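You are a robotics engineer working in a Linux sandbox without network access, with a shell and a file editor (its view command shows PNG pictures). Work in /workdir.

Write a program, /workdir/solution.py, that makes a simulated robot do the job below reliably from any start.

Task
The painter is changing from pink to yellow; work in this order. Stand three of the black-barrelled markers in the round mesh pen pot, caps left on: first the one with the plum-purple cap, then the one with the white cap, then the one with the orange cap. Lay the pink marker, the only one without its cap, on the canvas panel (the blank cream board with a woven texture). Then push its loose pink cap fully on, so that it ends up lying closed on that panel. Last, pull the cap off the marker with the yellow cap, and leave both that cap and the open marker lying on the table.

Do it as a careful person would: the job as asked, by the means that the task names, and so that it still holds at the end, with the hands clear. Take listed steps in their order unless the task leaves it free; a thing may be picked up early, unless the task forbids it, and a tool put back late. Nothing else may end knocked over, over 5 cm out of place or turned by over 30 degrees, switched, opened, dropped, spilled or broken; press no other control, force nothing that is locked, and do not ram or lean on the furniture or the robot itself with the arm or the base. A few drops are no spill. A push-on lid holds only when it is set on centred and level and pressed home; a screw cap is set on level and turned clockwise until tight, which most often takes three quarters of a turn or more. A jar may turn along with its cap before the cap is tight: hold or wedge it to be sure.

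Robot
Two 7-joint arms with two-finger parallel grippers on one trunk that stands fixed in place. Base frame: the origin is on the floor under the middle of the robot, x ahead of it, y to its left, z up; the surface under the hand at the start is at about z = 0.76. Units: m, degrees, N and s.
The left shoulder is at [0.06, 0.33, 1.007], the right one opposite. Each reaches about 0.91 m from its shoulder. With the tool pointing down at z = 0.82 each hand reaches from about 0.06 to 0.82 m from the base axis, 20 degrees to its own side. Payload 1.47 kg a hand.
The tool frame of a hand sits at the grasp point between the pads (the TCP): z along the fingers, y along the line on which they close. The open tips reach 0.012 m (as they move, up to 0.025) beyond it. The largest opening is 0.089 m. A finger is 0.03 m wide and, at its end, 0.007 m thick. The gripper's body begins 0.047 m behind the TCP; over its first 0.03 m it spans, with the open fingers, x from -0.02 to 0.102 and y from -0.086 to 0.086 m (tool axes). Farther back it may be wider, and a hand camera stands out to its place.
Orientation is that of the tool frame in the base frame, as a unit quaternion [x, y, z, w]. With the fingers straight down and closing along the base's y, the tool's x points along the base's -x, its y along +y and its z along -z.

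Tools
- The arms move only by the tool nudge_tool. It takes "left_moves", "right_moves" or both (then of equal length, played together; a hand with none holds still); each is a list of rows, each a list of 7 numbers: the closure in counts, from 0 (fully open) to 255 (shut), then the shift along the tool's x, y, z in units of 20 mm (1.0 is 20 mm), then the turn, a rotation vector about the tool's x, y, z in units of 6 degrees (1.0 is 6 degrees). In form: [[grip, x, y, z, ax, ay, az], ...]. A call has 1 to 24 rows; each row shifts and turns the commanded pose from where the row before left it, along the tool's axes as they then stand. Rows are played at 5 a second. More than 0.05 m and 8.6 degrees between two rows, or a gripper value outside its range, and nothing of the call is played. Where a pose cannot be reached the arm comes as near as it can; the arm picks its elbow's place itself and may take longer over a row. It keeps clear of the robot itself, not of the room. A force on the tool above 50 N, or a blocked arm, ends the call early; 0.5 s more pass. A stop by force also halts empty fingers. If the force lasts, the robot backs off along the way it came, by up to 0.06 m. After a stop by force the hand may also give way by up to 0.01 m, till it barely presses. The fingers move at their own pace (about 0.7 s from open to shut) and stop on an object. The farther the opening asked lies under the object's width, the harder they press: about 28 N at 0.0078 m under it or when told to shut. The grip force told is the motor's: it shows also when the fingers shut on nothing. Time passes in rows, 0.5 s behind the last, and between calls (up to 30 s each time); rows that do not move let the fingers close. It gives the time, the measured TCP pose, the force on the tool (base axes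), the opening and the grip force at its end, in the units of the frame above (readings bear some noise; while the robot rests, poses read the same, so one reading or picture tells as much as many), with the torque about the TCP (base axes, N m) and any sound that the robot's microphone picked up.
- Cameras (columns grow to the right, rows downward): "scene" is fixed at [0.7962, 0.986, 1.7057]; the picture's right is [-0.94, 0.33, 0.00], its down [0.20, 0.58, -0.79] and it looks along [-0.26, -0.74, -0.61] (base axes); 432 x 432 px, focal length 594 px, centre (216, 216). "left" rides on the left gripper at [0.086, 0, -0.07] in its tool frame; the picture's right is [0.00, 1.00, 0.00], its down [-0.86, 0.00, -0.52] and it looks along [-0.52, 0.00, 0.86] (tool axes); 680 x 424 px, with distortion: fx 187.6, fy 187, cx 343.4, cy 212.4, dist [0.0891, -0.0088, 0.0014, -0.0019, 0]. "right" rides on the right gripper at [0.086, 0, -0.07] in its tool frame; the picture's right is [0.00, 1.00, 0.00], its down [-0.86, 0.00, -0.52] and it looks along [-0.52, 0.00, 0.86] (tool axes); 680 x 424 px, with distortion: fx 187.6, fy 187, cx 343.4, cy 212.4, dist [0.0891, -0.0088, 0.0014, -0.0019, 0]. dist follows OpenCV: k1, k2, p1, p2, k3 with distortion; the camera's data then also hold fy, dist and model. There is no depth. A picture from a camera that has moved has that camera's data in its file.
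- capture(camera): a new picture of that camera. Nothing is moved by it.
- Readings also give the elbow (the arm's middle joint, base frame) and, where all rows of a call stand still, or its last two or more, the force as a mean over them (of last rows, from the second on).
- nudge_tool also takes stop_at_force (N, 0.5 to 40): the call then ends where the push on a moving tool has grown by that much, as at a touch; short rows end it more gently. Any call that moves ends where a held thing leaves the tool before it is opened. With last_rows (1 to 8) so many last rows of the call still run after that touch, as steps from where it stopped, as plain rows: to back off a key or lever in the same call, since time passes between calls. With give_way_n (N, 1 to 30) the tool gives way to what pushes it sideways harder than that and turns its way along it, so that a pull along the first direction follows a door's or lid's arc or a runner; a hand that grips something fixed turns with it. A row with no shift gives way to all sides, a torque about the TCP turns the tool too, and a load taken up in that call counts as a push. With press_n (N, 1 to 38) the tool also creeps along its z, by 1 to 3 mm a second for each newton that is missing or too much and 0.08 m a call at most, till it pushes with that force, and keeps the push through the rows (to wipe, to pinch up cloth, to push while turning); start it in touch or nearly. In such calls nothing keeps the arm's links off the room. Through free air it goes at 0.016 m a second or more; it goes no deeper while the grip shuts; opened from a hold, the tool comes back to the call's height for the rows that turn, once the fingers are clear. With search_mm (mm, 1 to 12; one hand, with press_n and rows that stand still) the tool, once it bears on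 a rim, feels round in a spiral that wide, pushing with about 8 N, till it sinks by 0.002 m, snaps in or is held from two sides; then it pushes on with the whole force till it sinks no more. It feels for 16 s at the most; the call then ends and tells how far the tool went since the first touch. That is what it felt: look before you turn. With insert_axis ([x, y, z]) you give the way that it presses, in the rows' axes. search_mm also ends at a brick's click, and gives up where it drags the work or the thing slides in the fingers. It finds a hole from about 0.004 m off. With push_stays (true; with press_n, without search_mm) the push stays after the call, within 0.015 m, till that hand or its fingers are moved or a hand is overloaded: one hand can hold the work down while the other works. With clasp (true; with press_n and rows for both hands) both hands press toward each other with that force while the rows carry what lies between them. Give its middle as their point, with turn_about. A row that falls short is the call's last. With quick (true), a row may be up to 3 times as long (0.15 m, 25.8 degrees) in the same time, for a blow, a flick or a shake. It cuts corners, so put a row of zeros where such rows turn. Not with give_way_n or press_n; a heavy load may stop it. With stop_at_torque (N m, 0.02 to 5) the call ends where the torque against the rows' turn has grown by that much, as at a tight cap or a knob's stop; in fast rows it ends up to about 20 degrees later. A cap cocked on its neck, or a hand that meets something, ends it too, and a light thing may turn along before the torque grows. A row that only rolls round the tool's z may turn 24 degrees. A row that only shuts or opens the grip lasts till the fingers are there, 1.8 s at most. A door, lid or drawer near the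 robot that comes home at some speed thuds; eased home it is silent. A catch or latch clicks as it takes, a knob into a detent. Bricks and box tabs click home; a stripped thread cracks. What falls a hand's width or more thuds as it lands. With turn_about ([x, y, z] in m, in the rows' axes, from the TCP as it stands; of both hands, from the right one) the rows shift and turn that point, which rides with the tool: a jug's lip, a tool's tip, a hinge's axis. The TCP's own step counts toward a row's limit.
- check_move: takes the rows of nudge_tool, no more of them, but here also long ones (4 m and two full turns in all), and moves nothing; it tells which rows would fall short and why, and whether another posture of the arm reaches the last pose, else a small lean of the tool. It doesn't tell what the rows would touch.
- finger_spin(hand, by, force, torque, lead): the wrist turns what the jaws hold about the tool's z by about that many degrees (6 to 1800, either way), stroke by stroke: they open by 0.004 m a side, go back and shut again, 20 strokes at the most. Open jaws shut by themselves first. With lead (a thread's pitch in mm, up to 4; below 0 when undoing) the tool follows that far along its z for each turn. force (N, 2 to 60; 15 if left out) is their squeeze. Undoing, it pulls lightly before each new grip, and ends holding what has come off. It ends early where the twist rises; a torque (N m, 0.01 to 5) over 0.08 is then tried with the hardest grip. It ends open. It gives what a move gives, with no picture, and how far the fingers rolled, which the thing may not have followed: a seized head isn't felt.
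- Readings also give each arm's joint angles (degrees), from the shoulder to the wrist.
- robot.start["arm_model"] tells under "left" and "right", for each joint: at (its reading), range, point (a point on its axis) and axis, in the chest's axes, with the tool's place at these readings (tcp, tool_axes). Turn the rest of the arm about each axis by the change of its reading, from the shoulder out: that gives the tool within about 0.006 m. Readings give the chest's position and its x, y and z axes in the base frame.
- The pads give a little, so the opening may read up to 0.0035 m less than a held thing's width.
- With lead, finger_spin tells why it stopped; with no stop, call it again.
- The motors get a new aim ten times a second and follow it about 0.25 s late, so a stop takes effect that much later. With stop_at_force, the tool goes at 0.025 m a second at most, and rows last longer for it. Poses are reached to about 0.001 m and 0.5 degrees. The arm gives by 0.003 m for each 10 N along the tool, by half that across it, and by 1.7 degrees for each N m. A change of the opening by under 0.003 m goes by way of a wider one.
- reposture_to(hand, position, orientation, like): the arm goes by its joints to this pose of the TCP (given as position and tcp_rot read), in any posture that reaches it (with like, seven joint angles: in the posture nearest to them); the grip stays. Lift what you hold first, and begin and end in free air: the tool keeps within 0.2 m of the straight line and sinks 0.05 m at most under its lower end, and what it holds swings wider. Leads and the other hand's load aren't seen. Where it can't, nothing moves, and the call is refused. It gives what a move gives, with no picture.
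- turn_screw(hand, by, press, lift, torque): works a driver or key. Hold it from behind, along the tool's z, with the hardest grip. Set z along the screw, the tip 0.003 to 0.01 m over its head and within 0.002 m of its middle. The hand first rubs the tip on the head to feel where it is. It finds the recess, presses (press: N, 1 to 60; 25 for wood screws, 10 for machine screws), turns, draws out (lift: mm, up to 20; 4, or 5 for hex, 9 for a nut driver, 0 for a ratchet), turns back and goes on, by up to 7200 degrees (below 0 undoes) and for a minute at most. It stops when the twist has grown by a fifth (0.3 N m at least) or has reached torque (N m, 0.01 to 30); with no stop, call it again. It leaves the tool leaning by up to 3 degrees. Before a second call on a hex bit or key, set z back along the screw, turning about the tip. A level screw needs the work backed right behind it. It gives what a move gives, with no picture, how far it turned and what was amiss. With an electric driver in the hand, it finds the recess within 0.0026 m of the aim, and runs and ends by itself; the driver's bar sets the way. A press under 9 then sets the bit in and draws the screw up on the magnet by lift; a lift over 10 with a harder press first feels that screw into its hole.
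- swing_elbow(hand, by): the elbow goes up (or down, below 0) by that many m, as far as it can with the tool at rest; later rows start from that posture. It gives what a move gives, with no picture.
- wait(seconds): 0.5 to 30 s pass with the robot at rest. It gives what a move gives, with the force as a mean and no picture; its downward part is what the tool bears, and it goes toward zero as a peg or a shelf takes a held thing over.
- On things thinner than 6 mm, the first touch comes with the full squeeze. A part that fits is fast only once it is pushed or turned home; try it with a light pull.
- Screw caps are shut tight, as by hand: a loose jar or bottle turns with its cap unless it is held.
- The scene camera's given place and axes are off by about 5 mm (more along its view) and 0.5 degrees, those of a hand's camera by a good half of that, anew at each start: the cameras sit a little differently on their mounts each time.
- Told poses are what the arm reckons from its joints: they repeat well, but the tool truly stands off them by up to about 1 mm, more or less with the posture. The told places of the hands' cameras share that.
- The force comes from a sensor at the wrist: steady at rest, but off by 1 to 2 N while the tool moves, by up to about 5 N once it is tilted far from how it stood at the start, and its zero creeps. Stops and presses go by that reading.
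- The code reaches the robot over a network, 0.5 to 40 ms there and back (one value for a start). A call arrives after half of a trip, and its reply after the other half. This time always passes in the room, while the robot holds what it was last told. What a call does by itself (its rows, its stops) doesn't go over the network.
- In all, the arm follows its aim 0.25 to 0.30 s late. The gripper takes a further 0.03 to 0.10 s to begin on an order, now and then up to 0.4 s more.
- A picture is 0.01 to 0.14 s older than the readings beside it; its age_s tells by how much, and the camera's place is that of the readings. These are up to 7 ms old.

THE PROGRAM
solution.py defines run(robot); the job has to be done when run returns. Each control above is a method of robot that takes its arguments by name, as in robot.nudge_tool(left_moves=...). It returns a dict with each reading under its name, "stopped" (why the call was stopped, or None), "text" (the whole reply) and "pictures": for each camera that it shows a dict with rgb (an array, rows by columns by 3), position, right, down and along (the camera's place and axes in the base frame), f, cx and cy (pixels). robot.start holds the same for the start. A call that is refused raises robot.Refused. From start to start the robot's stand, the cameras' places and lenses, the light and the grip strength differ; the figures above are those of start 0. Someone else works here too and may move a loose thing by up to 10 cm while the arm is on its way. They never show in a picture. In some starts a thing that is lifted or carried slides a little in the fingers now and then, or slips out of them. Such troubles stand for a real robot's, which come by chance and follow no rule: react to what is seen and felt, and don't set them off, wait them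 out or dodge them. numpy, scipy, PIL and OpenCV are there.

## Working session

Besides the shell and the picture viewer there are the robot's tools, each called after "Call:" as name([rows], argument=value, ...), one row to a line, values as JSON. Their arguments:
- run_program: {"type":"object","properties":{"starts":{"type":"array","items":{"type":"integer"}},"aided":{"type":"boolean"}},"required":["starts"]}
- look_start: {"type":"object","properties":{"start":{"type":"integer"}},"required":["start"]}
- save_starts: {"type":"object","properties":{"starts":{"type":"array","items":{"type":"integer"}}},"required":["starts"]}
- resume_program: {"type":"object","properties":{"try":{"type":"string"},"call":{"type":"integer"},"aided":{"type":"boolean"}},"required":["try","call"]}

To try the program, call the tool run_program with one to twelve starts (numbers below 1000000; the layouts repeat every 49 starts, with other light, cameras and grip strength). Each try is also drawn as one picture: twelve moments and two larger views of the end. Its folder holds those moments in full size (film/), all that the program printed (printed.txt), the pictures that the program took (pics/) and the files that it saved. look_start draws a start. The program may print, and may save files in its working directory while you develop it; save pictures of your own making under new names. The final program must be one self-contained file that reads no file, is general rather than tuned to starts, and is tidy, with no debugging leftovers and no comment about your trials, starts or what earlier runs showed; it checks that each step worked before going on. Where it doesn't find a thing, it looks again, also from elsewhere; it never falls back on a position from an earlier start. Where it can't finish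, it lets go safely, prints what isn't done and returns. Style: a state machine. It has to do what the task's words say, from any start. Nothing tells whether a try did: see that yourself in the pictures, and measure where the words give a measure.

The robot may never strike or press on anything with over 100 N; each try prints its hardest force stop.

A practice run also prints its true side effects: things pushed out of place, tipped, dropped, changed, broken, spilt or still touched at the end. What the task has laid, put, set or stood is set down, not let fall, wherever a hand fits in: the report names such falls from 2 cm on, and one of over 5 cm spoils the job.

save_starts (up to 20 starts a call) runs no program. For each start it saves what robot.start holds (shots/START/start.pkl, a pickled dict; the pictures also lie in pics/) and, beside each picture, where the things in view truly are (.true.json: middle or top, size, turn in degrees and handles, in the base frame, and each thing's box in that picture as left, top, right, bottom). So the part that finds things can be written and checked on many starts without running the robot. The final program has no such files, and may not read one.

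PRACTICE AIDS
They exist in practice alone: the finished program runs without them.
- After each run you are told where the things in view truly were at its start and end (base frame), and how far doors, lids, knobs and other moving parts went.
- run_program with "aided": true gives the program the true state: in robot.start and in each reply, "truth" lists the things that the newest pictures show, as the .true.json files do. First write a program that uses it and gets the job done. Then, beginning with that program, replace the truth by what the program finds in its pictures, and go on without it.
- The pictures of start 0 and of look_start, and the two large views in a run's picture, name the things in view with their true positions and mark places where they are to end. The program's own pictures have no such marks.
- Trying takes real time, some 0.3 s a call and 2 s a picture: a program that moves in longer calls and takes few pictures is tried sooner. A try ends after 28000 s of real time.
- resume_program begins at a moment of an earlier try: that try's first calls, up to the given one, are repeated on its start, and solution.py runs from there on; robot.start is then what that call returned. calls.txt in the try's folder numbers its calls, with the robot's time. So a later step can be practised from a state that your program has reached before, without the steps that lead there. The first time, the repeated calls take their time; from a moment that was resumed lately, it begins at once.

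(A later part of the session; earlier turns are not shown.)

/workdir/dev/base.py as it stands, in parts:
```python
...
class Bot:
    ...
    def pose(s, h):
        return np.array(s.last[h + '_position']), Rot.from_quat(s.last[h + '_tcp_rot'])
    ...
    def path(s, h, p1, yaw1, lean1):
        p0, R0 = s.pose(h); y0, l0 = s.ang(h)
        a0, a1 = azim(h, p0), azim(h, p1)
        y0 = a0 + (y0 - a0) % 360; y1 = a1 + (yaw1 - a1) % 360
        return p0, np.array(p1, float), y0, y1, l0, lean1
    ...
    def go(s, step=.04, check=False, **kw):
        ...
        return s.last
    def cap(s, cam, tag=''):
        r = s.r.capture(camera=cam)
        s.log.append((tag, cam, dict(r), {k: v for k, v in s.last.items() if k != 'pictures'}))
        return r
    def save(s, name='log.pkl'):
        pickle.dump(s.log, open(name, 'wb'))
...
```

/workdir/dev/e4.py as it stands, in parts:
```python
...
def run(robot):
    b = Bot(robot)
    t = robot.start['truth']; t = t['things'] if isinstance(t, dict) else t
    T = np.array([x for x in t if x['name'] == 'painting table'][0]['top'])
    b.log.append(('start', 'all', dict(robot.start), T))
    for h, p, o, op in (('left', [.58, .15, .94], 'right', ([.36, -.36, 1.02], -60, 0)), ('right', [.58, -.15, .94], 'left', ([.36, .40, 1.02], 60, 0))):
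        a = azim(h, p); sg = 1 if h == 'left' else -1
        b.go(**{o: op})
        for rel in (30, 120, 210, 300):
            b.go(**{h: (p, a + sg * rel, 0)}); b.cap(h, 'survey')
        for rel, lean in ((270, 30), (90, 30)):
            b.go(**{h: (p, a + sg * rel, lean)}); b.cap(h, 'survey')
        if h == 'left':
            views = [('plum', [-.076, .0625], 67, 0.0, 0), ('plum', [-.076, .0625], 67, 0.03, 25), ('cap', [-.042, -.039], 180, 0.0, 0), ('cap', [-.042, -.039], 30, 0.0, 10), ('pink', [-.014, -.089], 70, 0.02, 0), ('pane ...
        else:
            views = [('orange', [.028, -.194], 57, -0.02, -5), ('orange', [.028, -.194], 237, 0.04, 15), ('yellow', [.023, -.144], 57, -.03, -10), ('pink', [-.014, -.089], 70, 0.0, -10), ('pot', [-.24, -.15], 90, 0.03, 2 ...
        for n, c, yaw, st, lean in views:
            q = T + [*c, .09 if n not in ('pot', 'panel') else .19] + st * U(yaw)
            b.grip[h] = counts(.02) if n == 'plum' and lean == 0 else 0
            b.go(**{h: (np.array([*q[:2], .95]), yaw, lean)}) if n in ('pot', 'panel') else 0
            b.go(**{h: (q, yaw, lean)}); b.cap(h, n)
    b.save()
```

```bash
cd /workdir && cat > dev/v0.py <<'E'
import math, pickle
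import numpy as np, cv2
from scipy.spatial.transform import Rotation as Rot
from scipy.optimize import least_squares

class View:
    def __init__(self, picture, mount=None):
        self.rgb = np.asarray(picture['rgb'])
        self.told = np.array(picture['position'], float)
        axes = np.array([picture['right'], picture['down'], picture['along']], float).T
        self.told_axes = Rot.from_matrix(axes).as_matrix()
        self.f = np.array([picture['f'], picture.get('fy', picture['f'])], float)
        self.c = np.array([picture['cx'], picture['cy']], float)
        self.dist = np.array(picture.get('dist', np.zeros(5)), float)
        self.set_mount(np.zeros(6) if mount is None else mount)
    def set_mount(self, mount):
        self.position = self.told + self.told_axes @ mount[:3]
        self.axes = self.told_axes @ Rot.from_rotvec(mount[3:6]).as_matrix()
    def project(self, points):
        q = (points - self.position) @ self.axes
        depth = np.maximum(q[..., 2], 1e-4)
        x, y = np.clip(q[..., 0] / depth, -2.2, 2.2), np.clip(q[..., 1] / depth, -2.2, 2.2)
        k1, k2, p1, p2, k3 = self.dist
        r2 = np.minimum(x * x + y * y, 5)
        g = 1 + r2 * (k1 + r2 * (k2 + r2 * k3))
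        u = x * g + 2 * p1 * x * y + p2 * (r2 + 2 * x * x)
        v = y * g + p1 * (r2 + 2 * y * y) + 2 * p2 * x * y
        return np.stack([u, v], -1) * self.f + self.c + PIX
    def bearings(self, pixels):
        k = np.array([[self.f[0], 0, self.c[0] + PIX], [0, self.f[1], self.c[1] + PIX], [0, 0, 1]])
        n = cv2.undistortPointsIter(np.asarray(pixels, float).reshape(-1, 1, 2), k, self.dist, None, None, (3, 30, 1e-9)).reshape(-1, 2)
        return np.c_[n, np.ones(len(n))]
    def sample(self, points, interp=cv2.INTER_LINEAR):
        uv = self.project(points).astype(np.float32)
        img = cv2.remap(self.rgb, uv[..., 0], uv[..., 1], interp)
        h, w = self.rgb.shape[:2]
        u, v = uv[..., 0], uv[..., 1]
        ok = (u > 1) & (v > 1) & (u < w - 2) & (v < h - 2)
        if self.dist.any():
            ok &= v < 232 + np.maximum(np.abs(u - self.c[0]) - 130, 0) * .6
        return img, ok
PIX = 0.0
def grid(x0, x1, y0, y1, res, z):
    X, Y = np.meshgrid(np.arange(x0, x1, res), np.arange(y0, y1, res), indexing='ij')
    return np.stack([X, Y, np.full_like(X, z)], -1)

def matches(views, centre, z, res=.001, half=.2):
    g = grid(centre[0] - half, centre[0] + half, centre[1] - half, centre[1] + half, res, z)
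    tops = []
    for v in views:
        img, ok = v.sample(g, cv2.INTER_CUBIC)
        ok &= np.linalg.norm(g - v.position, axis=-1) < 1.6 * (v.position[2] - z)
        gray = cv2.GaussianBlur(np.sqrt(img.astype(np.float32).mean(-1) + 10), (0, 0), .8)
        tops.append((gray, cv2.erode(ok.astype(np.uint8), np.ones((31, 31), np.uint8), borderValue=0)))
    out = []
    P, S = 9, 14
    for i in range(len(views)):
        for j in range(i + 1, len(views)):
            (a, oa), (b, ob) = tops[i], tops[j]
            m = oa & ob; m[:P + S] = 0; m[-P - S - 1:] = 0; m[:, :P + S] = 0; m[:, -P - S - 1:] = 0
            pts = cv2.goodFeaturesToTrack(a, 120, .003, 9, mask=m, blockSize=7)
            if pts is None: continue
            for c, r in pts.reshape(-1, 2).astype(int):
                s = cv2.matchTemplate(b[r - P - S:r + P + S + 1, c - P - S:c + P + S + 1], a[r - P:r + P + 1, c - P:c + P + 1], cv2.TM_CCOEFF_NORMED)
                rr, cc = np.unravel_index(s.argmax(), s.shape)
                if s[rr, cc] < .85 or min(rr, cc) == 0 or max(rr, cc) == 2 * S: continue
                n = s[rr - 1:rr + 2, cc - 1:cc + 2]
                gr = np.array([n[2, 1] - n[0, 1], n[1, 2] - n[1, 0]]) / 2
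                x = (n[2, 2] + n[0, 0] - n[0, 2] - n[2, 0]) / 4
                H = np.array([[n[2, 1] + n[0, 1] - 2 * n[1, 1], x], [x, n[1, 2] + n[1, 0] - 2 * n[1, 1]]])
                if np.linalg.eigvalsh(H).max() > -.008: continue
                d = np.array([rr - S, cc - S]) - np.linalg.solve(H, gr)
                out.append((i, j, views[i].bearings(views[i].project(g[r, c]))[0], views[j].bearings(views[j].project(g[r, c] + [*d * res, 0]))[0]))
    return out

def calibrate(views, centre, z, verbose=False, zs=.02):
    x = np.zeros(7)
    for it in range(2):
        m = matches(views, centre, z + x[6])
        I, J, A, B = (np.array(t) for t in zip(*m))
        def resid(x):
            for v in views: v.set_mount(x[:6])
            pos = np.array([v.position for v in views]); ax = np.array([v.axes for v in views])
            hit = []
            for K, D in ((I, A), (J, B)):
                d = np.einsum('nij,nj->ni', ax[K], D)
                hit.append((pos[K] + d * ((z + x[6] - pos[K][:, 2]) / d[:, 2])[:, None], d / d[:, 2:]))
            e = (hit[0][0] - hit[1][0])[:, :2]
            par = (hit[0][1] - hit[1][1])[:, :2]; par /= np.linalg.norm(par, axis=1, keepdims=True) + 1e-9
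            along = (e * par).sum(1); across = e[:, 0] * par[:, 1] - e[:, 1] * par[:, 0]
            return np.r_[across / .0003, along / .0008, x / [.006, .006, .006, .01, .01, .01, zs]]
        r = least_squares(resid, x, loss='soft_l1', x_scale=.001)
        r = least_squares(resid, r.x, loss='cauchy', x_scale=.001)
        x = r.x; e = resid(x); n = len(m)
        if verbose and it: print(n, np.round(x[:3] * 1e3, 2), np.round(np.degrees(x[3:6]), 2), round(x[6] * 1e3, 2), 'med', np.median(abs(e[:n])) * .3, np.median(abs(e[n:2 * n])) * .8)
    return x
E
cat > dev/t0.py <<'E'
import sys; sys.path.insert(0,'dev')
import v0; from v0 import *
for s in (0,1,2,3,21,25):
    L=pickle.load(open(f'runs/006_start{s}/log.pkl','rb'))
    for h,c in (('left',(.58,.15)),('right',(.58,-.15))):
        for pix in (0,-.5):
            v0.PIX=pix
            V=[View(l[2]['pictures'][h]) for l in L if l[0]=='survey' and l[1]==h]
            print(s,h,pix,end=' '); calibrate(V,c,.76,True)
E
time python3 dev/t0.py
```

```text
0 left 0 25 [ 0.48 15.57 45.22] [-0.48 -0.07  0.23] 71.75 med 0.22910287581704228 0.2994954175704877
0 left -0.5 27 [-0.38 16.72 46.93] [-0.13  0.16  0.13] 74.43 med 0.17071997649585988 0.5158045849732743
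0 right 0 247 [ 1.04  1.71 13.47] [-0.46  0.29 -0.26] 26.76 med 0.18508999066608287 0.3093557148784821
0 right -0.5 254 [ 0.66  1.04 12.71] [-0.38  0.24 -0.22] 25.04 med 0.19313598252164635 0.3310678175211961
1 left 0 61 [-0.44 30.95 83.26] [ 0.02  0.61 -0.04] 145.71 med 0.19687222442195956 0.4044329421468857
1 left -0.5 41 [-0.55 30.1  81.5 ] [-0.08  0.59 -0.07] 142.76 med 0.2986557781149665 0.4077001571911568
1 right 0 4 [-0.4  23.71 62.13] [-0.04  0.01 -0.  ] 115.25 med 0.0742309684191874 0.7365590346991063
1 right -0.5 1 [ 1.03 -0.38 -0.08] [0.02 0.04 0.01] 1.48 med 0.0017601291810684428 0.004763084705949724
2 left 0 155 [ 0.6  22.71 62.39] [ 0.54 -0.21 -0.78] 110.12 med 0.38550072197294066 0.9210379919696525
2 left -0.5 197 [ 0.32 26.3  70.94] [ 0.78 -0.34 -0.26] 126.02 med 0.3977296218801201 0.8695005135764818
2 right 0 Traceback (most recent call last):
  File "/workdir/dev/t0.py", line 9, in <module>
    print(s,h,pix,end=' '); calibrate(V,c,.76,True)
                            ~~~~~~~~~^^^^^^^^^^^^^^
  File "/workdir/dev/v0.py", line 80, in calibrate
    I, J, A, B = (np.array(t) for t in zip(*m))
    ^^^^^^^^^^
ValueError: not enough values to unpack (expected 4, got 0)

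real	0m6.094s
user	0m5.556s
sys	0m0.880s
```

```bash
cd /workdir && python3 - <<'E'
s=open('dev/v0.py').read()
s=s.replace("e = (hit[0][0] - hit[1][0])[:, :2]\n","e = (hit[0][0] - hit[1][0])[:, :2] * .25 / (pos[:, 2].mean() - z - x[6])\n")
open('dev/v0.py','w').write(s)
E
cat > dev/t0.py <<'E'
import sys; sys.path.insert(0,'dev')
import v0; from v0 import *
for s in (0,1,2,3,21,25):
    L=pickle.load(open(f'runs/006_start{s}/log.pkl','rb'))
    for h,c in (('left',(.58,.15)),('right',(.58,-.15))):
        for pix,zs in ((0,.02),(0,1e-5),(-.5,1e-5)):
            v0.PIX=pix
            V=[View(l[2]['pictures'][h]) for l in L if l[0]=='survey' and l[1]==h]
            print(s,h,pix,end=' '); calibrate(V,c,.76,True,zs)
E
time python3 dev/t0.py
```

```text
0 left 0 429 [0.9  1.07 0.27] [ 0.08 -0.04  0.34] -11.52 med 0.24324629329803218 0.6345079798721536
0 left 0 395 [0.9  3.37 6.45] [ 0.09 -0.06  0.34] -0.0 med 0.24380871109695562 0.6064823461215787
0 left -0.5 407 [0.36 2.91 6.7 ] [ 0.14 -0.08  0.38] -0.0 med 0.21746151030363023 0.5994687929924399
0 right 0 271 [ 0.97 -1.82  3.68] [-0.39  0.33 -0.25] 10.27 med 0.19013429969698623 0.3284213714666637
0 right 0 267 [ 1.01 -4.28 -2.33] [-0.4   0.35 -0.3 ] 0.0 med 0.1911190771605191 0.33525645602896037
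0 right -0.5 273 [ 0.39 -4.84 -1.92] [-0.36  0.33 -0.24] 0.0 med 0.17057922305167014 0.3646385928827852
1 left 0 330 [1.15 3.58 3.45] [-0.04  0.18 -0.34] 10.97 med 0.270135528286673 0.7798636613158063
1 left 0 341 [ 1.17  1.28 -3.37] [-0.06  0.19 -0.35] 0.0 med 0.2971393395484772 0.8278451375541658
1 left -0.5 340 [ 0.57  0.71 -3.1 ] [-0.03  0.17 -0.27] 0.0 med 0.25079600335032876 0.7307265811180715
1 right 0 492 [-0.81  5.64 20.5 ] [ 0.12  0.56 -0.32] 29.5 med 0.5488988596596215 0.9662496995732339
1 right 0 487 [-1.06 -0.64  4.86] [ 0.13  0.56 -0.28] 0.0 med 0.6101036734638988 0.9577147644012757
1 right -0.5 492 [-1.16 -0.33  5.42] [ 0.37  0.46 -0.25] 0.0 med 0.6144501487714373 0.9471370017182384
2 left 0 665 [ 0.2  -2.15  0.85] [ 0.11  0.01 -0.28] 2.24 med 0.38315286391356523 1.731776663174296
2 left 0 678 [ 0.29 -2.87 -0.65] [ 0.07  0.01 -0.32] -0.0 med 0.38636604172520245 1.8001501013487369
2 left -0.5 667 [-0.34 -2.6   0.89] [ 0.18 -0.01 -0.26] -0.0 med 0.40749746625835537 1.5577196954431354
2 right 0 218 [ 2.2000e-01 -1.2920e+02 -3.5549e+02] [-0.04  0.88 -0.34] -634.4 med 0.30873463623703407 0.33015681344740533
2 right 0 603 [ 3.06  2.53 -0.92] [ 0.19  0.28 -0.47] -0.0 med 0.8188021697712544 1.3631301306908754
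2 right -0.5 613 [ 2.65  0.84 -0.64] [-0.    0.22 -0.36] -0.0 med 0.8316184100297903 1.3695541786838152
3 left 0 560 [-0.43  1.61 -7.81] [-0.12  0.06 -0.2 ] -6.97 med 0.23557601455833155 0.7108477543656854
3 left 0 563 [-0.58  2.84 -3.68] [-0.14  0.08 -0.18] -0.0 med 0.256160724439587 0.7274462117799609
3 left -0.5 569 [-1.09  2.45 -3.43] [-0.08  0.04 -0.13] 0.0 med 0.25114726873644583 0.628159480801944
3 right 0 438 [-0.58  1.46 -5.12] [ 0.29  0.17 -0.27] -6.46 med 0.25521878843289797 0.7628406343062837
3 right 0 452 [-0.54  2.84 -1.36] [ 0.32  0.16 -0.22] -0.0 med 0.2709230191387482 0.8650405653292776
3 right -0.5 459 [-1.23  2.42 -1.11] [ 0.38  0.15 -0.14] -0.0 med 0.27028534396517784 0.79931942854174
21 left 0 431 [ 1.49  3.57 12.69] [-0.23 -0.12 -0.07] 27.21 med 0.4728503482052351 0.9926581044550651
21 left 0 438 [ 2.1  -3.09 -3.74] [-0.33 -0.17 -0.08] 0.0 med 0.45811400235688865 0.9334490048198385
21 left -0.5 446 [ 1.52 -3.23 -3.46] [-0.22 -0.21  0.03] 0.0 med 0.4324184874872262 0.9059036774095711
21 right 0 278 [ -1.3   -9.   -19.26] [-0.2   0.09 -0.2 ] -29.07 med 0.22744498593160473 0.47180557957260433
21 right 0 304 [-1.31 -2.67 -2.22] [-0.24  0.1  -0.16] -0.0 med 0.3064148902796013 0.5258647223436882
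21 right -0.5 289 [-1.81 -3.08 -1.86] [-0.17  0.06 -0.11] -0.0 med 0.2839621996453462 0.46018841776884645
25 left 0 722 [  5.58  -0.77 -12.37] [-0.12  0.14  0.09] -17.44 med 0.2622943788549405 0.6978894543340051
25 left 0 687 [ 5.15  2.64 -2.03] [-0.12  0.13  0.08] -0.0 med 0.2708382505268206 0.7387508581008817
25 left -0.5 692 [ 4.56  2.4  -1.72] [-0.01  0.11  0.15] -0.0 med 0.2642876806515898 0.733344763491126
25 right 0 539 [  0.07  -3.25 -11.38] [ 0.2  -0.12  0.01] -15.33 med 0.38707900480947255 0.639987816938147
25 right 0 555 [ 0.02 -0.03 -2.47] [ 0.2  -0.1  -0.02] -0.0 med 0.414856552677435 0.7005034751686856
25 right -0.5 553 [-0.53 -0.37 -1.97] [ 0.29 -0.13  0.02] -0.0 med 0.4025902744539858 0.6357744689905928
real	0m21.065s
user	0m19.924s
sys	0m2.772s
```

```bash
cd /workdir && cat > dev/t1.py <<'E'
import sys; sys.path.insert(0,'dev')
import v0; from v0 import *
np.set_printoptions(suppress=True,linewidth=200,precision=2)
for s,h,c in ((1,'right',(.58,-.15)),(2,'right',(.58,-.15)),(2,'left',(.58,.15)),(25,'left',(.58,.15)),(0,'left',(.58,.15))):
    L=pickle.load(open(f'runs/006_start{s}/log.pkl','rb'))
    P=[l for l in L if l[0]=='survey' and l[1]==h]
    V=[View(l[2]['pictures'][h]) for l in P]
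    print(s,h,[l[2]['pictures'][h]['age_s'] for l in P])
    x=calibrate(V,c,.76,True,1e-5); z=.76
    m=matches(V,c,z)
    I,J,A,B=(np.array(t) for t in zip(*m))
    def resid(y,mode):
        for k,v in enumerate(V): v.set_mount(y[:6]+(y[11+6*k:17+6*k] if mode&2 else 0))
        pos=np.array([v.position for v in V]); ax=np.array([v.axes for v in V]); hit=[]
        for K,D in ((I,A),(J,B)):
            D=D.copy()
            if mode&1:
                r2=(D[:,:2]**2).sum(1,keepdims=True)
                D[:,:2]=D[:,:2]*(1+y[6]+y[7]*r2+y[10]*r2*r2)+y[8:10]
            d=np.einsum('nij,nj->ni',ax[K],D)
            hit.append((pos[K]+d*((z-pos[K][:,2])/d[:,2])[:,None],d/d[:,2:]))
        e=(hit[0][0]-hit[1][0])[:,:2]
        par=(hit[0][1]-hit[1][1])[:,:2]; par/=np.linalg.norm(par,axis=1,keepdims=True)
        return np.r_[(e[:,0]*par[:,1]-e[:,1]*par[:,0])/.0003,(e*par).sum(1)/.0008,y[:11]/.02,y[11:]/np.tile([.001]*3+[.005]*3,6)]
    for mode in (0,1,2,3):
        r=least_squares(resid,np.r_[x[:6],np.zeros(41)],args=(mode,),loss='cauchy',x_scale=.001,max_nfev=40)
        e=r.fun;n=len(m)
        print(mode,r.x[:3]*1e3,np.degrees(r.x[3:6]),r.x[6:11]*100,'med %.2f %.2f'%(np.median(abs(e[:n]))*.3,np.median(abs(e[n:2*n]))*.8))
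        if mode==2: y=r.x[11:].reshape(6,6); print(np.c_[y[:,:3]*1e3,np.degrees(y[:,3:])])
E
time python3 dev/t1.py
```

```text
1 right [0.096, 0.1, 0.102, 0.072, 0.08, 0.075]
487 [-1.06 -0.64  4.86] [ 0.13  0.56 -0.28] 0.0 med 0.6101036734638988 0.9577147644012757
0 [-0.02  0.29  5.31] [ 0.34  0.37 -0.31] [0. 0. 0. 0. 0.] med 0.64 1.05
1 [-0.82 -0.76 11.32] [ 0.66  0.34 -0.27] [ 1.76  1.87  0.38  0.92 -0.74] med 0.60 1.01
2 [ -0.07 -54.47 257.8 ] [-0.  0.  0.] [ 0. -0.  0.  0. -0.] med 0.00 0.00
[[ 0.3   0.51 -0.82 -0.    0.    0.  ]
 [-1.63  0.7   0.44 -0.   -0.   -0.  ]
 [-0.36 -0.71 -0.59  0.   -0.   -0.  ]
 [ 0.86 -1.67  0.82  0.    0.    0.  ]
 [-0.12 88.92 26.17 -0.   -0.    0.  ]
 [ 0.12 87.48 26.16 -0.    0.    0.  ]]
3 [ -0.07 -54.47 257.8 ] [-0.  0.  0.] [-0.  0.  0. -0.  0.] med 0.00 0.00
2 right [0.113, 0.135, 0.135, 0.125, 0.116, 0.142]
603 [ 3.06  2.53 -0.92] [ 0.19  0.28 -0.47] -0.0 med 0.8188021697712544 1.3631301306908754
0 [ 2.94  2.45 -0.81] [ 0.18  0.3  -0.45] [0. 0. 0. 0. 0.] med 0.90 1.48
1 [1.61 0.74 9.28] [ 0.1   0.31 -0.23] [ 3.02  3.26  0.5   0.43 -0.47] med 0.87 1.40
2 [ -0.33 -55.58 257.9 ] [ 0. -0.  0.] [-0.  0.  0.  0. -0.] med 0.00 0.00
[[ 0.92 -0.89 -0.28  0.    0.    0.  ]
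 [-0.21  0.4   0.14 -0.   -0.   -0.  ]
 [ 2.23  0.09  0.2  -0.    0.    0.  ]
 [-0.55  0.02 -0.15  0.   -0.   -0.  ]
 [-0.54 89.06 25.3  -0.   -0.    0.  ]
 [ 0.17 91.46 25.76 -0.    0.   -0.  ]]
3 [ -0.33 -55.58 257.9 ] [ 0. -0.  0.] [-0.  0. -0.  0.  0.] med 0.00 0.00
2 left [0.12, 0.12, 0.11, 0.109, 0.122, 0.137]
678 [ 0.29 -2.87 -0.65] [ 0.07  0.01 -0.32] -0.0 med 0.38636604172520245 1.8001501013487369
0 [ 0.28 -2.22  0.67] [ 0.09  0.01 -0.32] [0. 0. 0. 0. 0.] med 0.38 1.63
1 [ 0.12 -2.3   5.15] [ 0.55 -0.01 -0.31] [ 1.53  0.41  0.09  0.86 -0.07] med 0.36 1.61
2 [ -0.12 -55.55 258.37] [ 0.  0. -0.] [ 0. -0.  0.  0. -0.] med 0.00 0.00
[[-0.73 -0.25  0.42  0.   -0.   -0.  ]
 [-0.63  0.47 -0.69 -0.   -0.   -0.  ]
 [ 0.08  0.35  0.14 -0.    0.    0.  ]
 [-0.11 -1.04 -0.1   0.   -0.   -0.  ]
 [ 1.28 90.53 26.06 -0.    0.    0.  ]
 [ 0.71 89.81 25.74 -0.    0.    0.  ]]
3 [ -0.12 -55.55 258.37] [ 0.  0. -0.] [-0.  0.  0. -0.  0.] med 0.00 0.00
25 left [0.036, 0.027, 0.027, 0.018, 0.045, 0.021]
687 [ 5.15  2.64 -2.03] [-0.12  0.13  0.08] -0.0 med 0.2708382505268206 0.7387508581008817
0 [ 5.12  2.65 -1.95] [-0.11  0.13  0.09] [0. 0. 0. 0. 0.] med 0.29 0.77
1 [ 4.51  1.84 -2.3 ] [-0.04  0.09  0.17] [-0.5   0.2   0.3   0.41 -0.16] med 0.27 0.68
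2 [ -0.16 -55.33 258.43] [ 0.  0. -0.] [-0.  0. -0.  0.  0.] med 0.00 0.00
[[-0.18 -0.28  0.4   0.   -0.   -0.  ]
 [ 1.15  0.31 -0.07 -0.    0.    0.  ]
 [-1.06 -0.69 -0.6   0.   -0.   -0.  ]
 [-0.35  0.52  0.09 -0.   -0.   -0.  ]
 [ 0.46 88.36 25.78 -0.    0.    0.  ]
 [ 0.11 91.01 26.02 -0.    0.    0.  ]]
3 [ -0.16 -55.33 258.43] [ 0.  0. -0.] [-0.  0.  0.  0.  0.] med 0.00 0.00
0 left [0.048, 0.02, 0.045, 0.027, 0.02, 0.032]
395 [0.9  3.37 6.45] [ 0.09 -0.06  0.34] -0.0 med 0.24380871109695562 0.6064823461215787
0 [0.93 3.33 6.5 ] [ 0.08 -0.06  0.33] [0. 0. 0. 0. 0.] med 0.26 0.62
1 [0.29 2.48 7.04] [ 0.02 -0.13  0.38] [-0.08  0.71  0.38  0.2  -0.32] med 0.22 0.55
2 [ -0.16 -54.84 258.42] [ 0.  0. -0.] [ 0. -0.  0. -0. -0.] med 0.00 0.00
[[-1.26 -0.53 -1.05  0.   -0.    0.  ]
 [-0.23  0.87  0.08 -0.   -0.   -0.  ]
 [-0.09  0.08  0.32 -0.   -0.   -0.  ]
 [ 0.25 -0.21  0.06  0.    0.   -0.  ]
 [ 0.88 90.03 26.07 -0.    0.    0.  ]
 [ 0.06 89.   25.5  -0.    0.    0.  ]]
3 [ -0.16 -54.84 258.42] [ 0.  0. -0.] [-0.  0.  0. -0.  0.] med 0.00 0.00
real	0m10.579s
user	0m16.260s
sys	0m0.531s
```

```bash
cd /workdir && python3 - <<'E'
s=open('dev/base.py').read()
s=s.replace("""    def cap(s, cam, tag=''):
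""","""    def cap(s, cam, tag=''):
        if cam != 'scene':
            p0, R0 = s.pose(cam); s.last = s.r.wait(seconds=.6); p1, R1 = s.pose(cam)
            s.settle = getattr(s, 'settle', []) + [(round(1e3 * np.linalg.norm(p1 - p0), 1), round(math.degrees((R0.inv() * R1).magnitude()), 1))]
""")
open('dev/base.py','w').write(s)
s=open('dev/e4.py').read()
s=s.replace("""        for rel, lean in ((270, 30), (90, 30)):
            b.go(**{h: (p, a + sg * rel, lean)}); b.cap(h, 'survey')""","""        for rel, lean, dz in ((270, 30, -.03), (90, 30, .03)):
            b.go(**{h: (np.array(p) + dz * Z, a + sg * rel, lean)}); b.cap(h, 'survey')""")
s=s.replace("    b.save()","    b.save(); open('settle.txt','w').write(str([(float(a),c) for a,c in b.settle]))")
open('dev/e4.py','w').write(s)
E
cat dev/base.py dev/e4.py > solution.py
```

```text
(no output)
```

Call:
run_program(starts=[1,2,21,25], aided=true)

```text
start 1: the program ran to its end; ended at 113 s after 78 calls; force stops 0; side effects: none; picture: runs/007_start1/film.png
truly, at the start (base frame, m): plum paint marker middle [0.644, 0.113, 0.767], turned -125.0 degrees; pen pot middle [0.48, -0.1, 0.809], turned -90.0 degrees; white paint marker middle [0.658, 0.099, 0.768], turned -155.0 degrees; orange paint marker middle [0.748, -0.144, 0.767], turned -123.0 degrees; pink paint marker middle [0.706, -0.039, 0.766], turned -110.0 degrees; small canvas panel middle [0.43, 0.15, 0.762], turned -90.0 degrees; yellow paint marker middle [0.743, -0.094, 0.767], turned -123.0 degrees; painting table top [0.72, 0.05, 0.76], turned -90.0 degrees
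truly, at the end (base frame, m): plum paint marker middle [0.644, 0.113, 0.767], turned -125.0 degrees; pen pot middle [0.48, -0.1, 0.809], turned -90.0 degrees; white paint marker middle [0.658, 0.099, 0.768], turned -155.0 degrees; orange paint marker middle [0.748, -0.144, 0.767], turned -123.0 degrees; pink paint marker middle [0.706, -0.039, 0.766], turned -110.0 degrees; small canvas panel middle [0.43, 0.15, 0.762], turned -90.0 degrees; yellow paint marker middle [0.743, -0.094, 0.767], turned -123.0 degrees; painting table top [0.72, 0.05, 0.76], turned -90.0 degrees; paper test strip middle [0.662, -0.131, 0.761], its own corners [[0.649, -0.052, 0.76], [0.654, -0.21, 0.76], [0.676, -0.209, 0.76], [0.67, -0.052, 0.76]], 100% lying open; pink marker cap middle [0.678, 0.011, 0.768], turned 147.0 degrees; stained backing sheet middle [0.676, 0.08, 0.76], its own corners [[0.566, 0.185, 0.76], [0.544, 0.005, 0.761], [0.787, -0.025, 0.761], [0.809, 0.156, 0.76]], 100% lying open; flower painting middle [0.718, 0.084, 0.762], its own corners [[0.639, 0.142, 0.761], [0.639, 0.026, 0.761], [0.798, 0.026, 0.763], [0.797, 0.142, 0.766]], 100% lying open; daisy sketch card middle [0.59, -0.335, 0.762], its own corners [[0.541, -0.294, 0.76], [0.534, -0.367, 0.76], [0.639, -0.376, 0.76], [0.645, -0.303, 0.76]], 100% lying open; red paint marker middle [0.775, -0.075, 0.767], turned -126.0 degrees; yellow marker cap middle [0.77, -0.054, 0.767], turned -123.0 degrees; white marker cap middle [0.675, 0.144, 0.769], turned -155.0 degrees
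  !! left hand out of reach, approached as far as the arm can: row 2 (row 2: the arm is stretched; short by 0.005 m and 3.0 degrees)

start 2: the program ran to its end; ended at 111 s after 78 calls; force stops 0; side effects: none; picture: runs/007_start2/film.png
truly, at the start (base frame, m): plum paint marker middle [0.594, 0.163, 0.767], turned -125.0 degrees; pen pot middle [0.43, -0.05, 0.809], turned -90.0 degrees; white paint marker middle [0.608, 0.149, 0.768], turned -155.0 degrees; orange paint marker middle [0.698, -0.094, 0.767], turned -123.0 degrees; pink paint marker middle [0.656, 0.011, 0.766], turned -110.0 degrees; small canvas panel middle [0.38, 0.2, 0.762], turned -90.0 degrees; yellow paint marker middle [0.693, -0.044, 0.767], turned -123.0 degrees; painting table top [0.67, 0.1, 0.76], turned -90.0 degrees; paper test strip middle [0.612, -0.081, 0.761], its own corners [[0.599, -0.002, 0.76], [0.604, -0.16, 0.76], [0.626, -0.159, 0.76], [0.62, -0.002, 0.76]], 100% lying open; daisy sketch card middle [0.54, -0.285, 0.762], its own corners [[0.491, -0.244, 0.76], [0.484, -0.317, 0.76], [0.589, -0.326, 0.76], [0.595, -0.253, 0.76]], 100% lying open; pink marker cap middle [0.628, 0.061, 0.768], turned 147.0 degrees
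truly, at the end (base frame, m): plum paint marker middle [0.594, 0.163, 0.767], turned -125.0 degrees; pen pot middle [0.43, -0.05, 0.809], turned -90.0 degrees; white paint marker middle [0.608, 0.149, 0.768], turned -155.0 degrees; orange paint marker middle [0.698, -0.094, 0.767], turned -123.0 degrees; pink paint marker middle [0.656, 0.011, 0.766], turned -110.0 degrees; small canvas panel middle [0.38, 0.2, 0.762], turned -90.0 degrees; yellow paint marker middle [0.693, -0.044, 0.767], turned -123.0 degrees; painting table top [0.67, 0.1, 0.76], turned -90.0 degrees; paper test strip middle [0.612, -0.081, 0.761], its own corners [[0.599, -0.002, 0.76], [0.604, -0.16, 0.76], [0.626, -0.159, 0.76], [0.62, -0.002, 0.76]], 100% lying open; pink marker cap middle [0.628, 0.061, 0.768], turned 147.0 degrees; stained backing sheet middle [0.626, 0.13, 0.76], its own corners [[0.516, 0.235, 0.76], [0.494, 0.055, 0.761], [0.737, 0.025, 0.761], [0.759, 0.206, 0.76]], 100% lying open; blank watercolour card middle [0.55, 0.435, 0.761], its own corners [[0.495, 0.468, 0.76], [0.5, 0.395, 0.76], [0.605, 0.402, 0.76], [0.6, 0.476, 0.76]], 100% lying open; flower painting middle [0.668, 0.134, 0.762], its own corners [[0.589, 0.192, 0.761], [0.589, 0.076, 0.761], [0.748, 0.076, 0.763], [0.747, 0.192, 0.766]], 100% lying open; red paint marker middle [0.725, -0.025, 0.767], turned -126.0 degrees; daisy sketch card middle [0.54, -0.285, 0.762], its own corners [[0.491, -0.244, 0.76], [0.484, -0.317, 0.76], [0.589, -0.326, 0.76], [0.595, -0.253, 0.76]], 100% lying open; yellow marker cap middle [0.72, -0.004, 0.767], turned -123.0 degrees

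start 21: the program ran to its end; ended at 111 s after 77 calls; force stops 0; side effects: none; picture: runs/007_start21/film.png
truly, at the start (base frame, m): plum paint marker middle [0.644, 0.112, 0.767], turned -125.0 degrees; pen pot middle [0.48, -0.1, 0.809], turned -90.0 degrees; white paint marker middle [0.658, 0.099, 0.768], turned -155.0 degrees; orange paint marker middle [0.748, -0.144, 0.767], turned -123.0 degrees; pink paint marker middle [0.706, -0.039, 0.766], turned -110.0 degrees; small canvas panel middle [0.43, 0.15, 0.762], turned -90.0 degrees; yellow paint marker middle [0.743, -0.094, 0.767], turned -123.0 degrees; painting table top [0.72, 0.05, 0.76], turned -90.0 degrees
truly, at the end (base frame, m): plum paint marker middle [0.644, 0.112, 0.767], turned -125.0 degrees; pen pot middle [0.48, -0.1, 0.809], turned -90.0 degrees; white paint marker middle [0.658, 0.099, 0.768], turned -155.0 degrees; orange paint marker middle [0.748, -0.144, 0.767], turned -123.0 degrees; pink paint marker middle [0.706, -0.039, 0.766], turned -110.0 degrees; small canvas panel middle [0.43, 0.15, 0.762], turned -90.0 degrees; yellow paint marker middle [0.743, -0.094, 0.767], turned -123.0 degrees; painting table top [0.72, 0.05, 0.76], turned -90.0 degrees; paper test strip middle [0.662, -0.131, 0.761], its own corners [[0.649, -0.052, 0.76], [0.654, -0.21, 0.76], [0.676, -0.21, 0.76], [0.67, -0.052, 0.76]], 100% lying open; pink marker cap middle [0.678, 0.011, 0.768], turned 147.0 degrees; stained backing sheet middle [0.676, 0.08, 0.76], its own corners [[0.566, 0.185, 0.76], [0.544, 0.005, 0.761], [0.787, -0.025, 0.761], [0.809, 0.155, 0.76]], 100% lying open; flower painting middle [0.718, 0.084, 0.762], its own corners [[0.639, 0.142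, 0.761], [0.639, 0.026, 0.761], [0.798, 0.026, 0.763], [0.797, 0.141, 0.766]], 100% lying open; red paint marker middle [0.775, -0.075, 0.767], turned -126.0 degrees; daisy sketch card middle [0.59, -0.335, 0.762], its own corners [[0.541, -0.294, 0.76], [0.534, -0.367, 0.76], [0.639, -0.376, 0.76], [0.645, -0.303, 0.76]], 100% lying open; white marker cap middle [0.675, 0.144, 0.769], turned -155.0 degrees; yellow marker cap middle [0.77, -0.054, 0.767], turned -123.0 degrees
  !! left hand out of reach, approached as far as the arm can: row 1 (row 1: the arm is stretched; short by 0.009 m and 7.0 degrees)

start 25: the program ran to its end; ended at 109 s after 78 calls; force stops 0; side effects: none; picture: runs/007_start25/film.png
truly, at the start (base frame, m): plum paint marker middle [0.594, 0.162, 0.767], turned -125.0 degrees; pen pot middle [0.43, -0.05, 0.809], turned -90.0 degrees; white paint marker middle [0.608, 0.149, 0.768], turned -155.0 degrees; orange paint marker middle [0.698, -0.094, 0.767], turned -123.0 degrees; pink paint marker middle [0.656, 0.011, 0.766], turned -110.0 degrees; small canvas panel middle [0.38, 0.2, 0.762], turned -90.0 degrees; yellow paint marker middle [0.693, -0.044, 0.767], turned -123.0 degrees; painting table top [0.67, 0.1, 0.76], turned -90.0 degrees; daisy sketch card middle [0.54, -0.285, 0.762], its own corners [[0.491, -0.244, 0.76], [0.484, -0.317, 0.76], [0.589, -0.326, 0.76], [0.595, -0.253, 0.76]], 100% lying open; paper test strip middle [0.612, -0.081, 0.761], its own corners [[0.599, -0.002, 0.76], [0.604, -0.16, 0.76], [0.626, -0.16, 0.76], [0.62, -0.002, 0.76]], 100% lying open
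truly, at the end (base frame, m): plum paint marker middle [0.594, 0.162, 0.767], turned -125.0 degrees; pen pot middle [0.43, -0.05, 0.809], turned -90.0 degrees; white paint marker middle [0.608, 0.149, 0.768], turned -155.0 degrees; orange paint marker middle [0.698, -0.094, 0.767], turned -123.0 degrees; pink paint marker middle [0.656, 0.011, 0.766], turned -110.0 degrees; small canvas panel middle [0.38, 0.2, 0.762], turned -90.0 degrees; yellow paint marker middle [0.693, -0.044, 0.767], turned -123.0 degrees; painting table top [0.67, 0.1, 0.76], turned -90.0 degrees; paper test strip middle [0.612, -0.081, 0.761], its own corners [[0.599, -0.002, 0.76], [0.604, -0.16, 0.76], [0.626, -0.16, 0.76], [0.62, -0.002, 0.76]], 100% lying open; pink marker cap middle [0.628, 0.061, 0.768], turned 147.0 degrees; stained backing sheet middle [0.626, 0.13, 0.76], its own corners [[0.516, 0.235, 0.76], [0.494, 0.055, 0.761], [0.737, 0.025, 0.761], [0.759, 0.205, 0.76]], 100% lying open; blank watercolour card middle [0.55, 0.435, 0.761], its own corners [[0.495, 0.468, 0.76], [0.5, 0.394, 0.76], [0.605, 0.402, 0.76], [0.6, 0.475, 0.76]], 100% lying open; flower painting middle [0.668, 0.134, 0.762], its own corners [[0.589, 0.192, 0.761], [0.589, 0.076, 0.761], [0.748, 0.076, 0.763], [0.747, 0.191, 0.766]], 100% lying open; daisy sketch card middle [0.54, -0.285, 0.762], its own corners [[0.491, -0.244, 0.76], [0.484, -0.317, 0.76], [0.589, -0.326, 0.76], [0.595, -0.253, 0.76]], 100% lying open; red paint marker middle [0.725, -0.025, 0.767], turned -126.0 degrees; yellow marker cap middle [0.72, -0.004, 0.767], turned -123.0 degrees
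```

```bash
cd /workdir && cat runs/007_start2/settle.txt; echo; sed -i 's/006_start/007_start/; s/(0,1,2,3,21,25)/(1,2,21,25)/; s/((0,.02),(0,1e-5),(-.5,1e-5))/((0,1e-5),(-.5,1e-5),(-.5,.02))/' dev/t0.py; sed -i "s/np.median(abs(e\[:n\])) \* .3, np.median(abs(e\[n:2 \* n\])) \* .8)/round(np.median(abs(e[:n])) * .3, 3), round(np.median(abs(e[n:2 * n])) * .8, 3))/" dev/v0.py; python3 dev/t0.py
```

```text
[(0.1, 0.0), (0.2, 0.0), (0.1, 0.0), (0.3, 0.2), (0.2, 0.0), (0.2, 0.1), (0.2, 0.1), (0.5, 0.1), (0.7, 0.3), (0.9, 0.2), (0.2, 0.2), (0.1, 0.0), (0.7, 0.3), (0.2, 0.3), (0.2, 0.2), (0.5, 0.2), (0.1, 0.1), (1.1, 0.1), (0.6, 0.2), (0.5, 0.1), (0.2, 0.3), (0.6, 0.3), (0.1, 0.0)]
1 left 0 347 [ 1.59  1.38 -2.86] [-0.07 -0.   -0.05] -0.0 med 0.192 0.73
1 left -0.5 348 [ 1.04  0.85 -2.62] [-0.04 -0.04  0.04] 0.0 med 0.19 0.698
1 left -0.5 350 [ 1.02  1.07 -2.27] [-0.02 -0.04  0.04] 0.61 med 0.179 0.62
1 right 0 497 [ 0.01 -1.22  5.26] [-0.07  0.42 -0.18] -0.0 med 0.356 0.556
1 right -0.5 483 [-0.61 -1.3   5.57] [ 0.05  0.41 -0.14] 0.0 med 0.356 0.545
1 right -0.5 491 [-0.51 -1.5   5.7 ] [ 0.    0.39 -0.14] 0.23 med 0.355 0.568
2 left 0 694 [ 0.68 -1.26  1.99] [ 0.29 -0.08 -0.28] -0.0 med 0.265 0.776
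2 left -0.5 696 [ 0.06 -1.67  2.24] [ 0.35 -0.09 -0.22] -0.0 med 0.278 0.801
2 left -0.5 708 [ 0.2  -1.94  1.05] [ 0.39 -0.13 -0.17] -2.12 med 0.289 0.734
2 right 0 626 [2.84 1.41 1.43] [ 0.02  0.24 -0.34] -0.0 med 0.289 0.52
2 right -0.5 653 [2.34 1.07 1.93] [ 0.1   0.2  -0.28] -0.0 med 0.282 0.532
2 right -0.5 637 [2.42 0.84 1.31] [ 0.1   0.19 -0.28] -1.12 med 0.268 0.533
21 left 0 456 [ 2.18 -2.55 -4.25] [-0.21 -0.19 -0.  ] 0.0 med 0.392 1.051
21 left -0.5 444 [ 1.6  -2.92 -3.95] [-0.15 -0.22  0.12] 0.0 med 0.358 0.992
21 left -0.5 443 [ 1.52 -2.96 -3.25] [-0.21 -0.19  0.07] 0.94 med 0.347 0.962
21 right 0 301 [-0.98 -3.08 -1.73] [-0.32  0.02  0.01] 0.0 med 0.198 0.428
21 right -0.5 302 [-1.55 -3.16 -1.29] [-0.18  0.    0.06] 0.0 med 0.212 0.435
21 right -0.5 315 [-1.54 -2.84 -0.47] [-0.18 -0.    0.08] 1.44 med 0.208 0.416
25 left 0 669 [ 4.86  2.23 -2.27] [-0.2   0.18  0.23] 0.0 med 0.19 0.61
25 left -0.5 681 [ 4.34  1.84 -1.97] [-0.13  0.14  0.28] 0.0 med 0.16 0.608
25 left -0.5 688 [ 4.3   2.03 -1.27] [-0.14  0.15  0.25] 1.33 med 0.164 0.63
25 right 0 568 [-0.28 -0.84 -2.63] [ 0.07 -0.05  0.04] -0.0 med 0.318 0.699
25 right -0.5 546 [-0.88 -0.96 -2.07] [ 0.2  -0.08  0.11] 0.0 med 0.343 0.711
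25 right -0.5 558 [-0.82 -0.64 -1.55] [ 0.22 -0.08  0.09] 0.95 med 0.341 0.696
```

```bash
cd /workdir && sed -i 's/^PIX = 0.0/PIX = -0.5/' dev/v0.py && cat > dev/data.py <<'E'
import sys,os; sys.path.insert(0,'/workdir/dev')
from v0 import *
np.set_printoptions(suppress=True,linewidth=200,precision=2)
def U(a): return np.array([math.cos(math.radians(a)), math.sin(math.radians(a)), 0.])
def load(run):
    L=pickle.load(open(f'/workdir/runs/{run}/log.pkl','rb'))
    f=f'/tmp/cal_{run}.pkl'
    if not os.path.exists(f):
        M={h:calibrate([View(l[2]['pictures'][h]) for l in L if l[0]=='survey' and l[1]==h],c,.76,False,1e-5)[:6] for h,c in (('left',(.58,.15)),('right',(.58,-.15)))}
        pickle.dump(M,open(f,'wb'))
    M=pickle.load(open(f,'rb'))
    return L[0][3],[(l[0],l[1],View(l[2]['pictures'][l[1]],M[l[1]])) for l in L[1:]]
TR={'plum':([-.076,.0625,.007],67.3),'white':([-.062,.049,.008],69.3),'orange':([.028,-.194,.007],57.4),'yellow':([.023,-.144,.007],56.5),'pink':([-.014,-.089,.006],70),'cap':([-.042,-.039,.008],-3)}
def strip(v,c,head,res=.00025,L=.085,W=.025):
    s,t=np.meshgrid(np.arange(-L,L,res),np.arange(W,-W,-res))
    return v.sample(c+s[...,None]*U(head)+t[...,None]*U(head+90),cv2.INTER_CUBIC)[0]
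E
cat > dev/t2.py <<'E'
from data import *
cols=[]
for run in ('007_start2','007_start25'):
    T,V=load(run); ims=[]
    for n,h,v in V:
        if n in TR:
            c,hd=TR[n]; im=strip(v,T+c,hd,W=.022 if n!='cap' else .014)
            im=(255*(im/255.)**.7).astype(np.uint8)
            for k in range(-8,9): im[:6,340+k*40]=(0,255,0)
            im[im.shape[0]//2,::8]=(0,255,255)
            ims.append(im)
    cols.append(np.vstack(ims))
cv2.imwrite('/tmp/a.png',np.hstack(cols)[...,::-1])
E
cd dev; python3 t2.py
```

```text
(no output)
```

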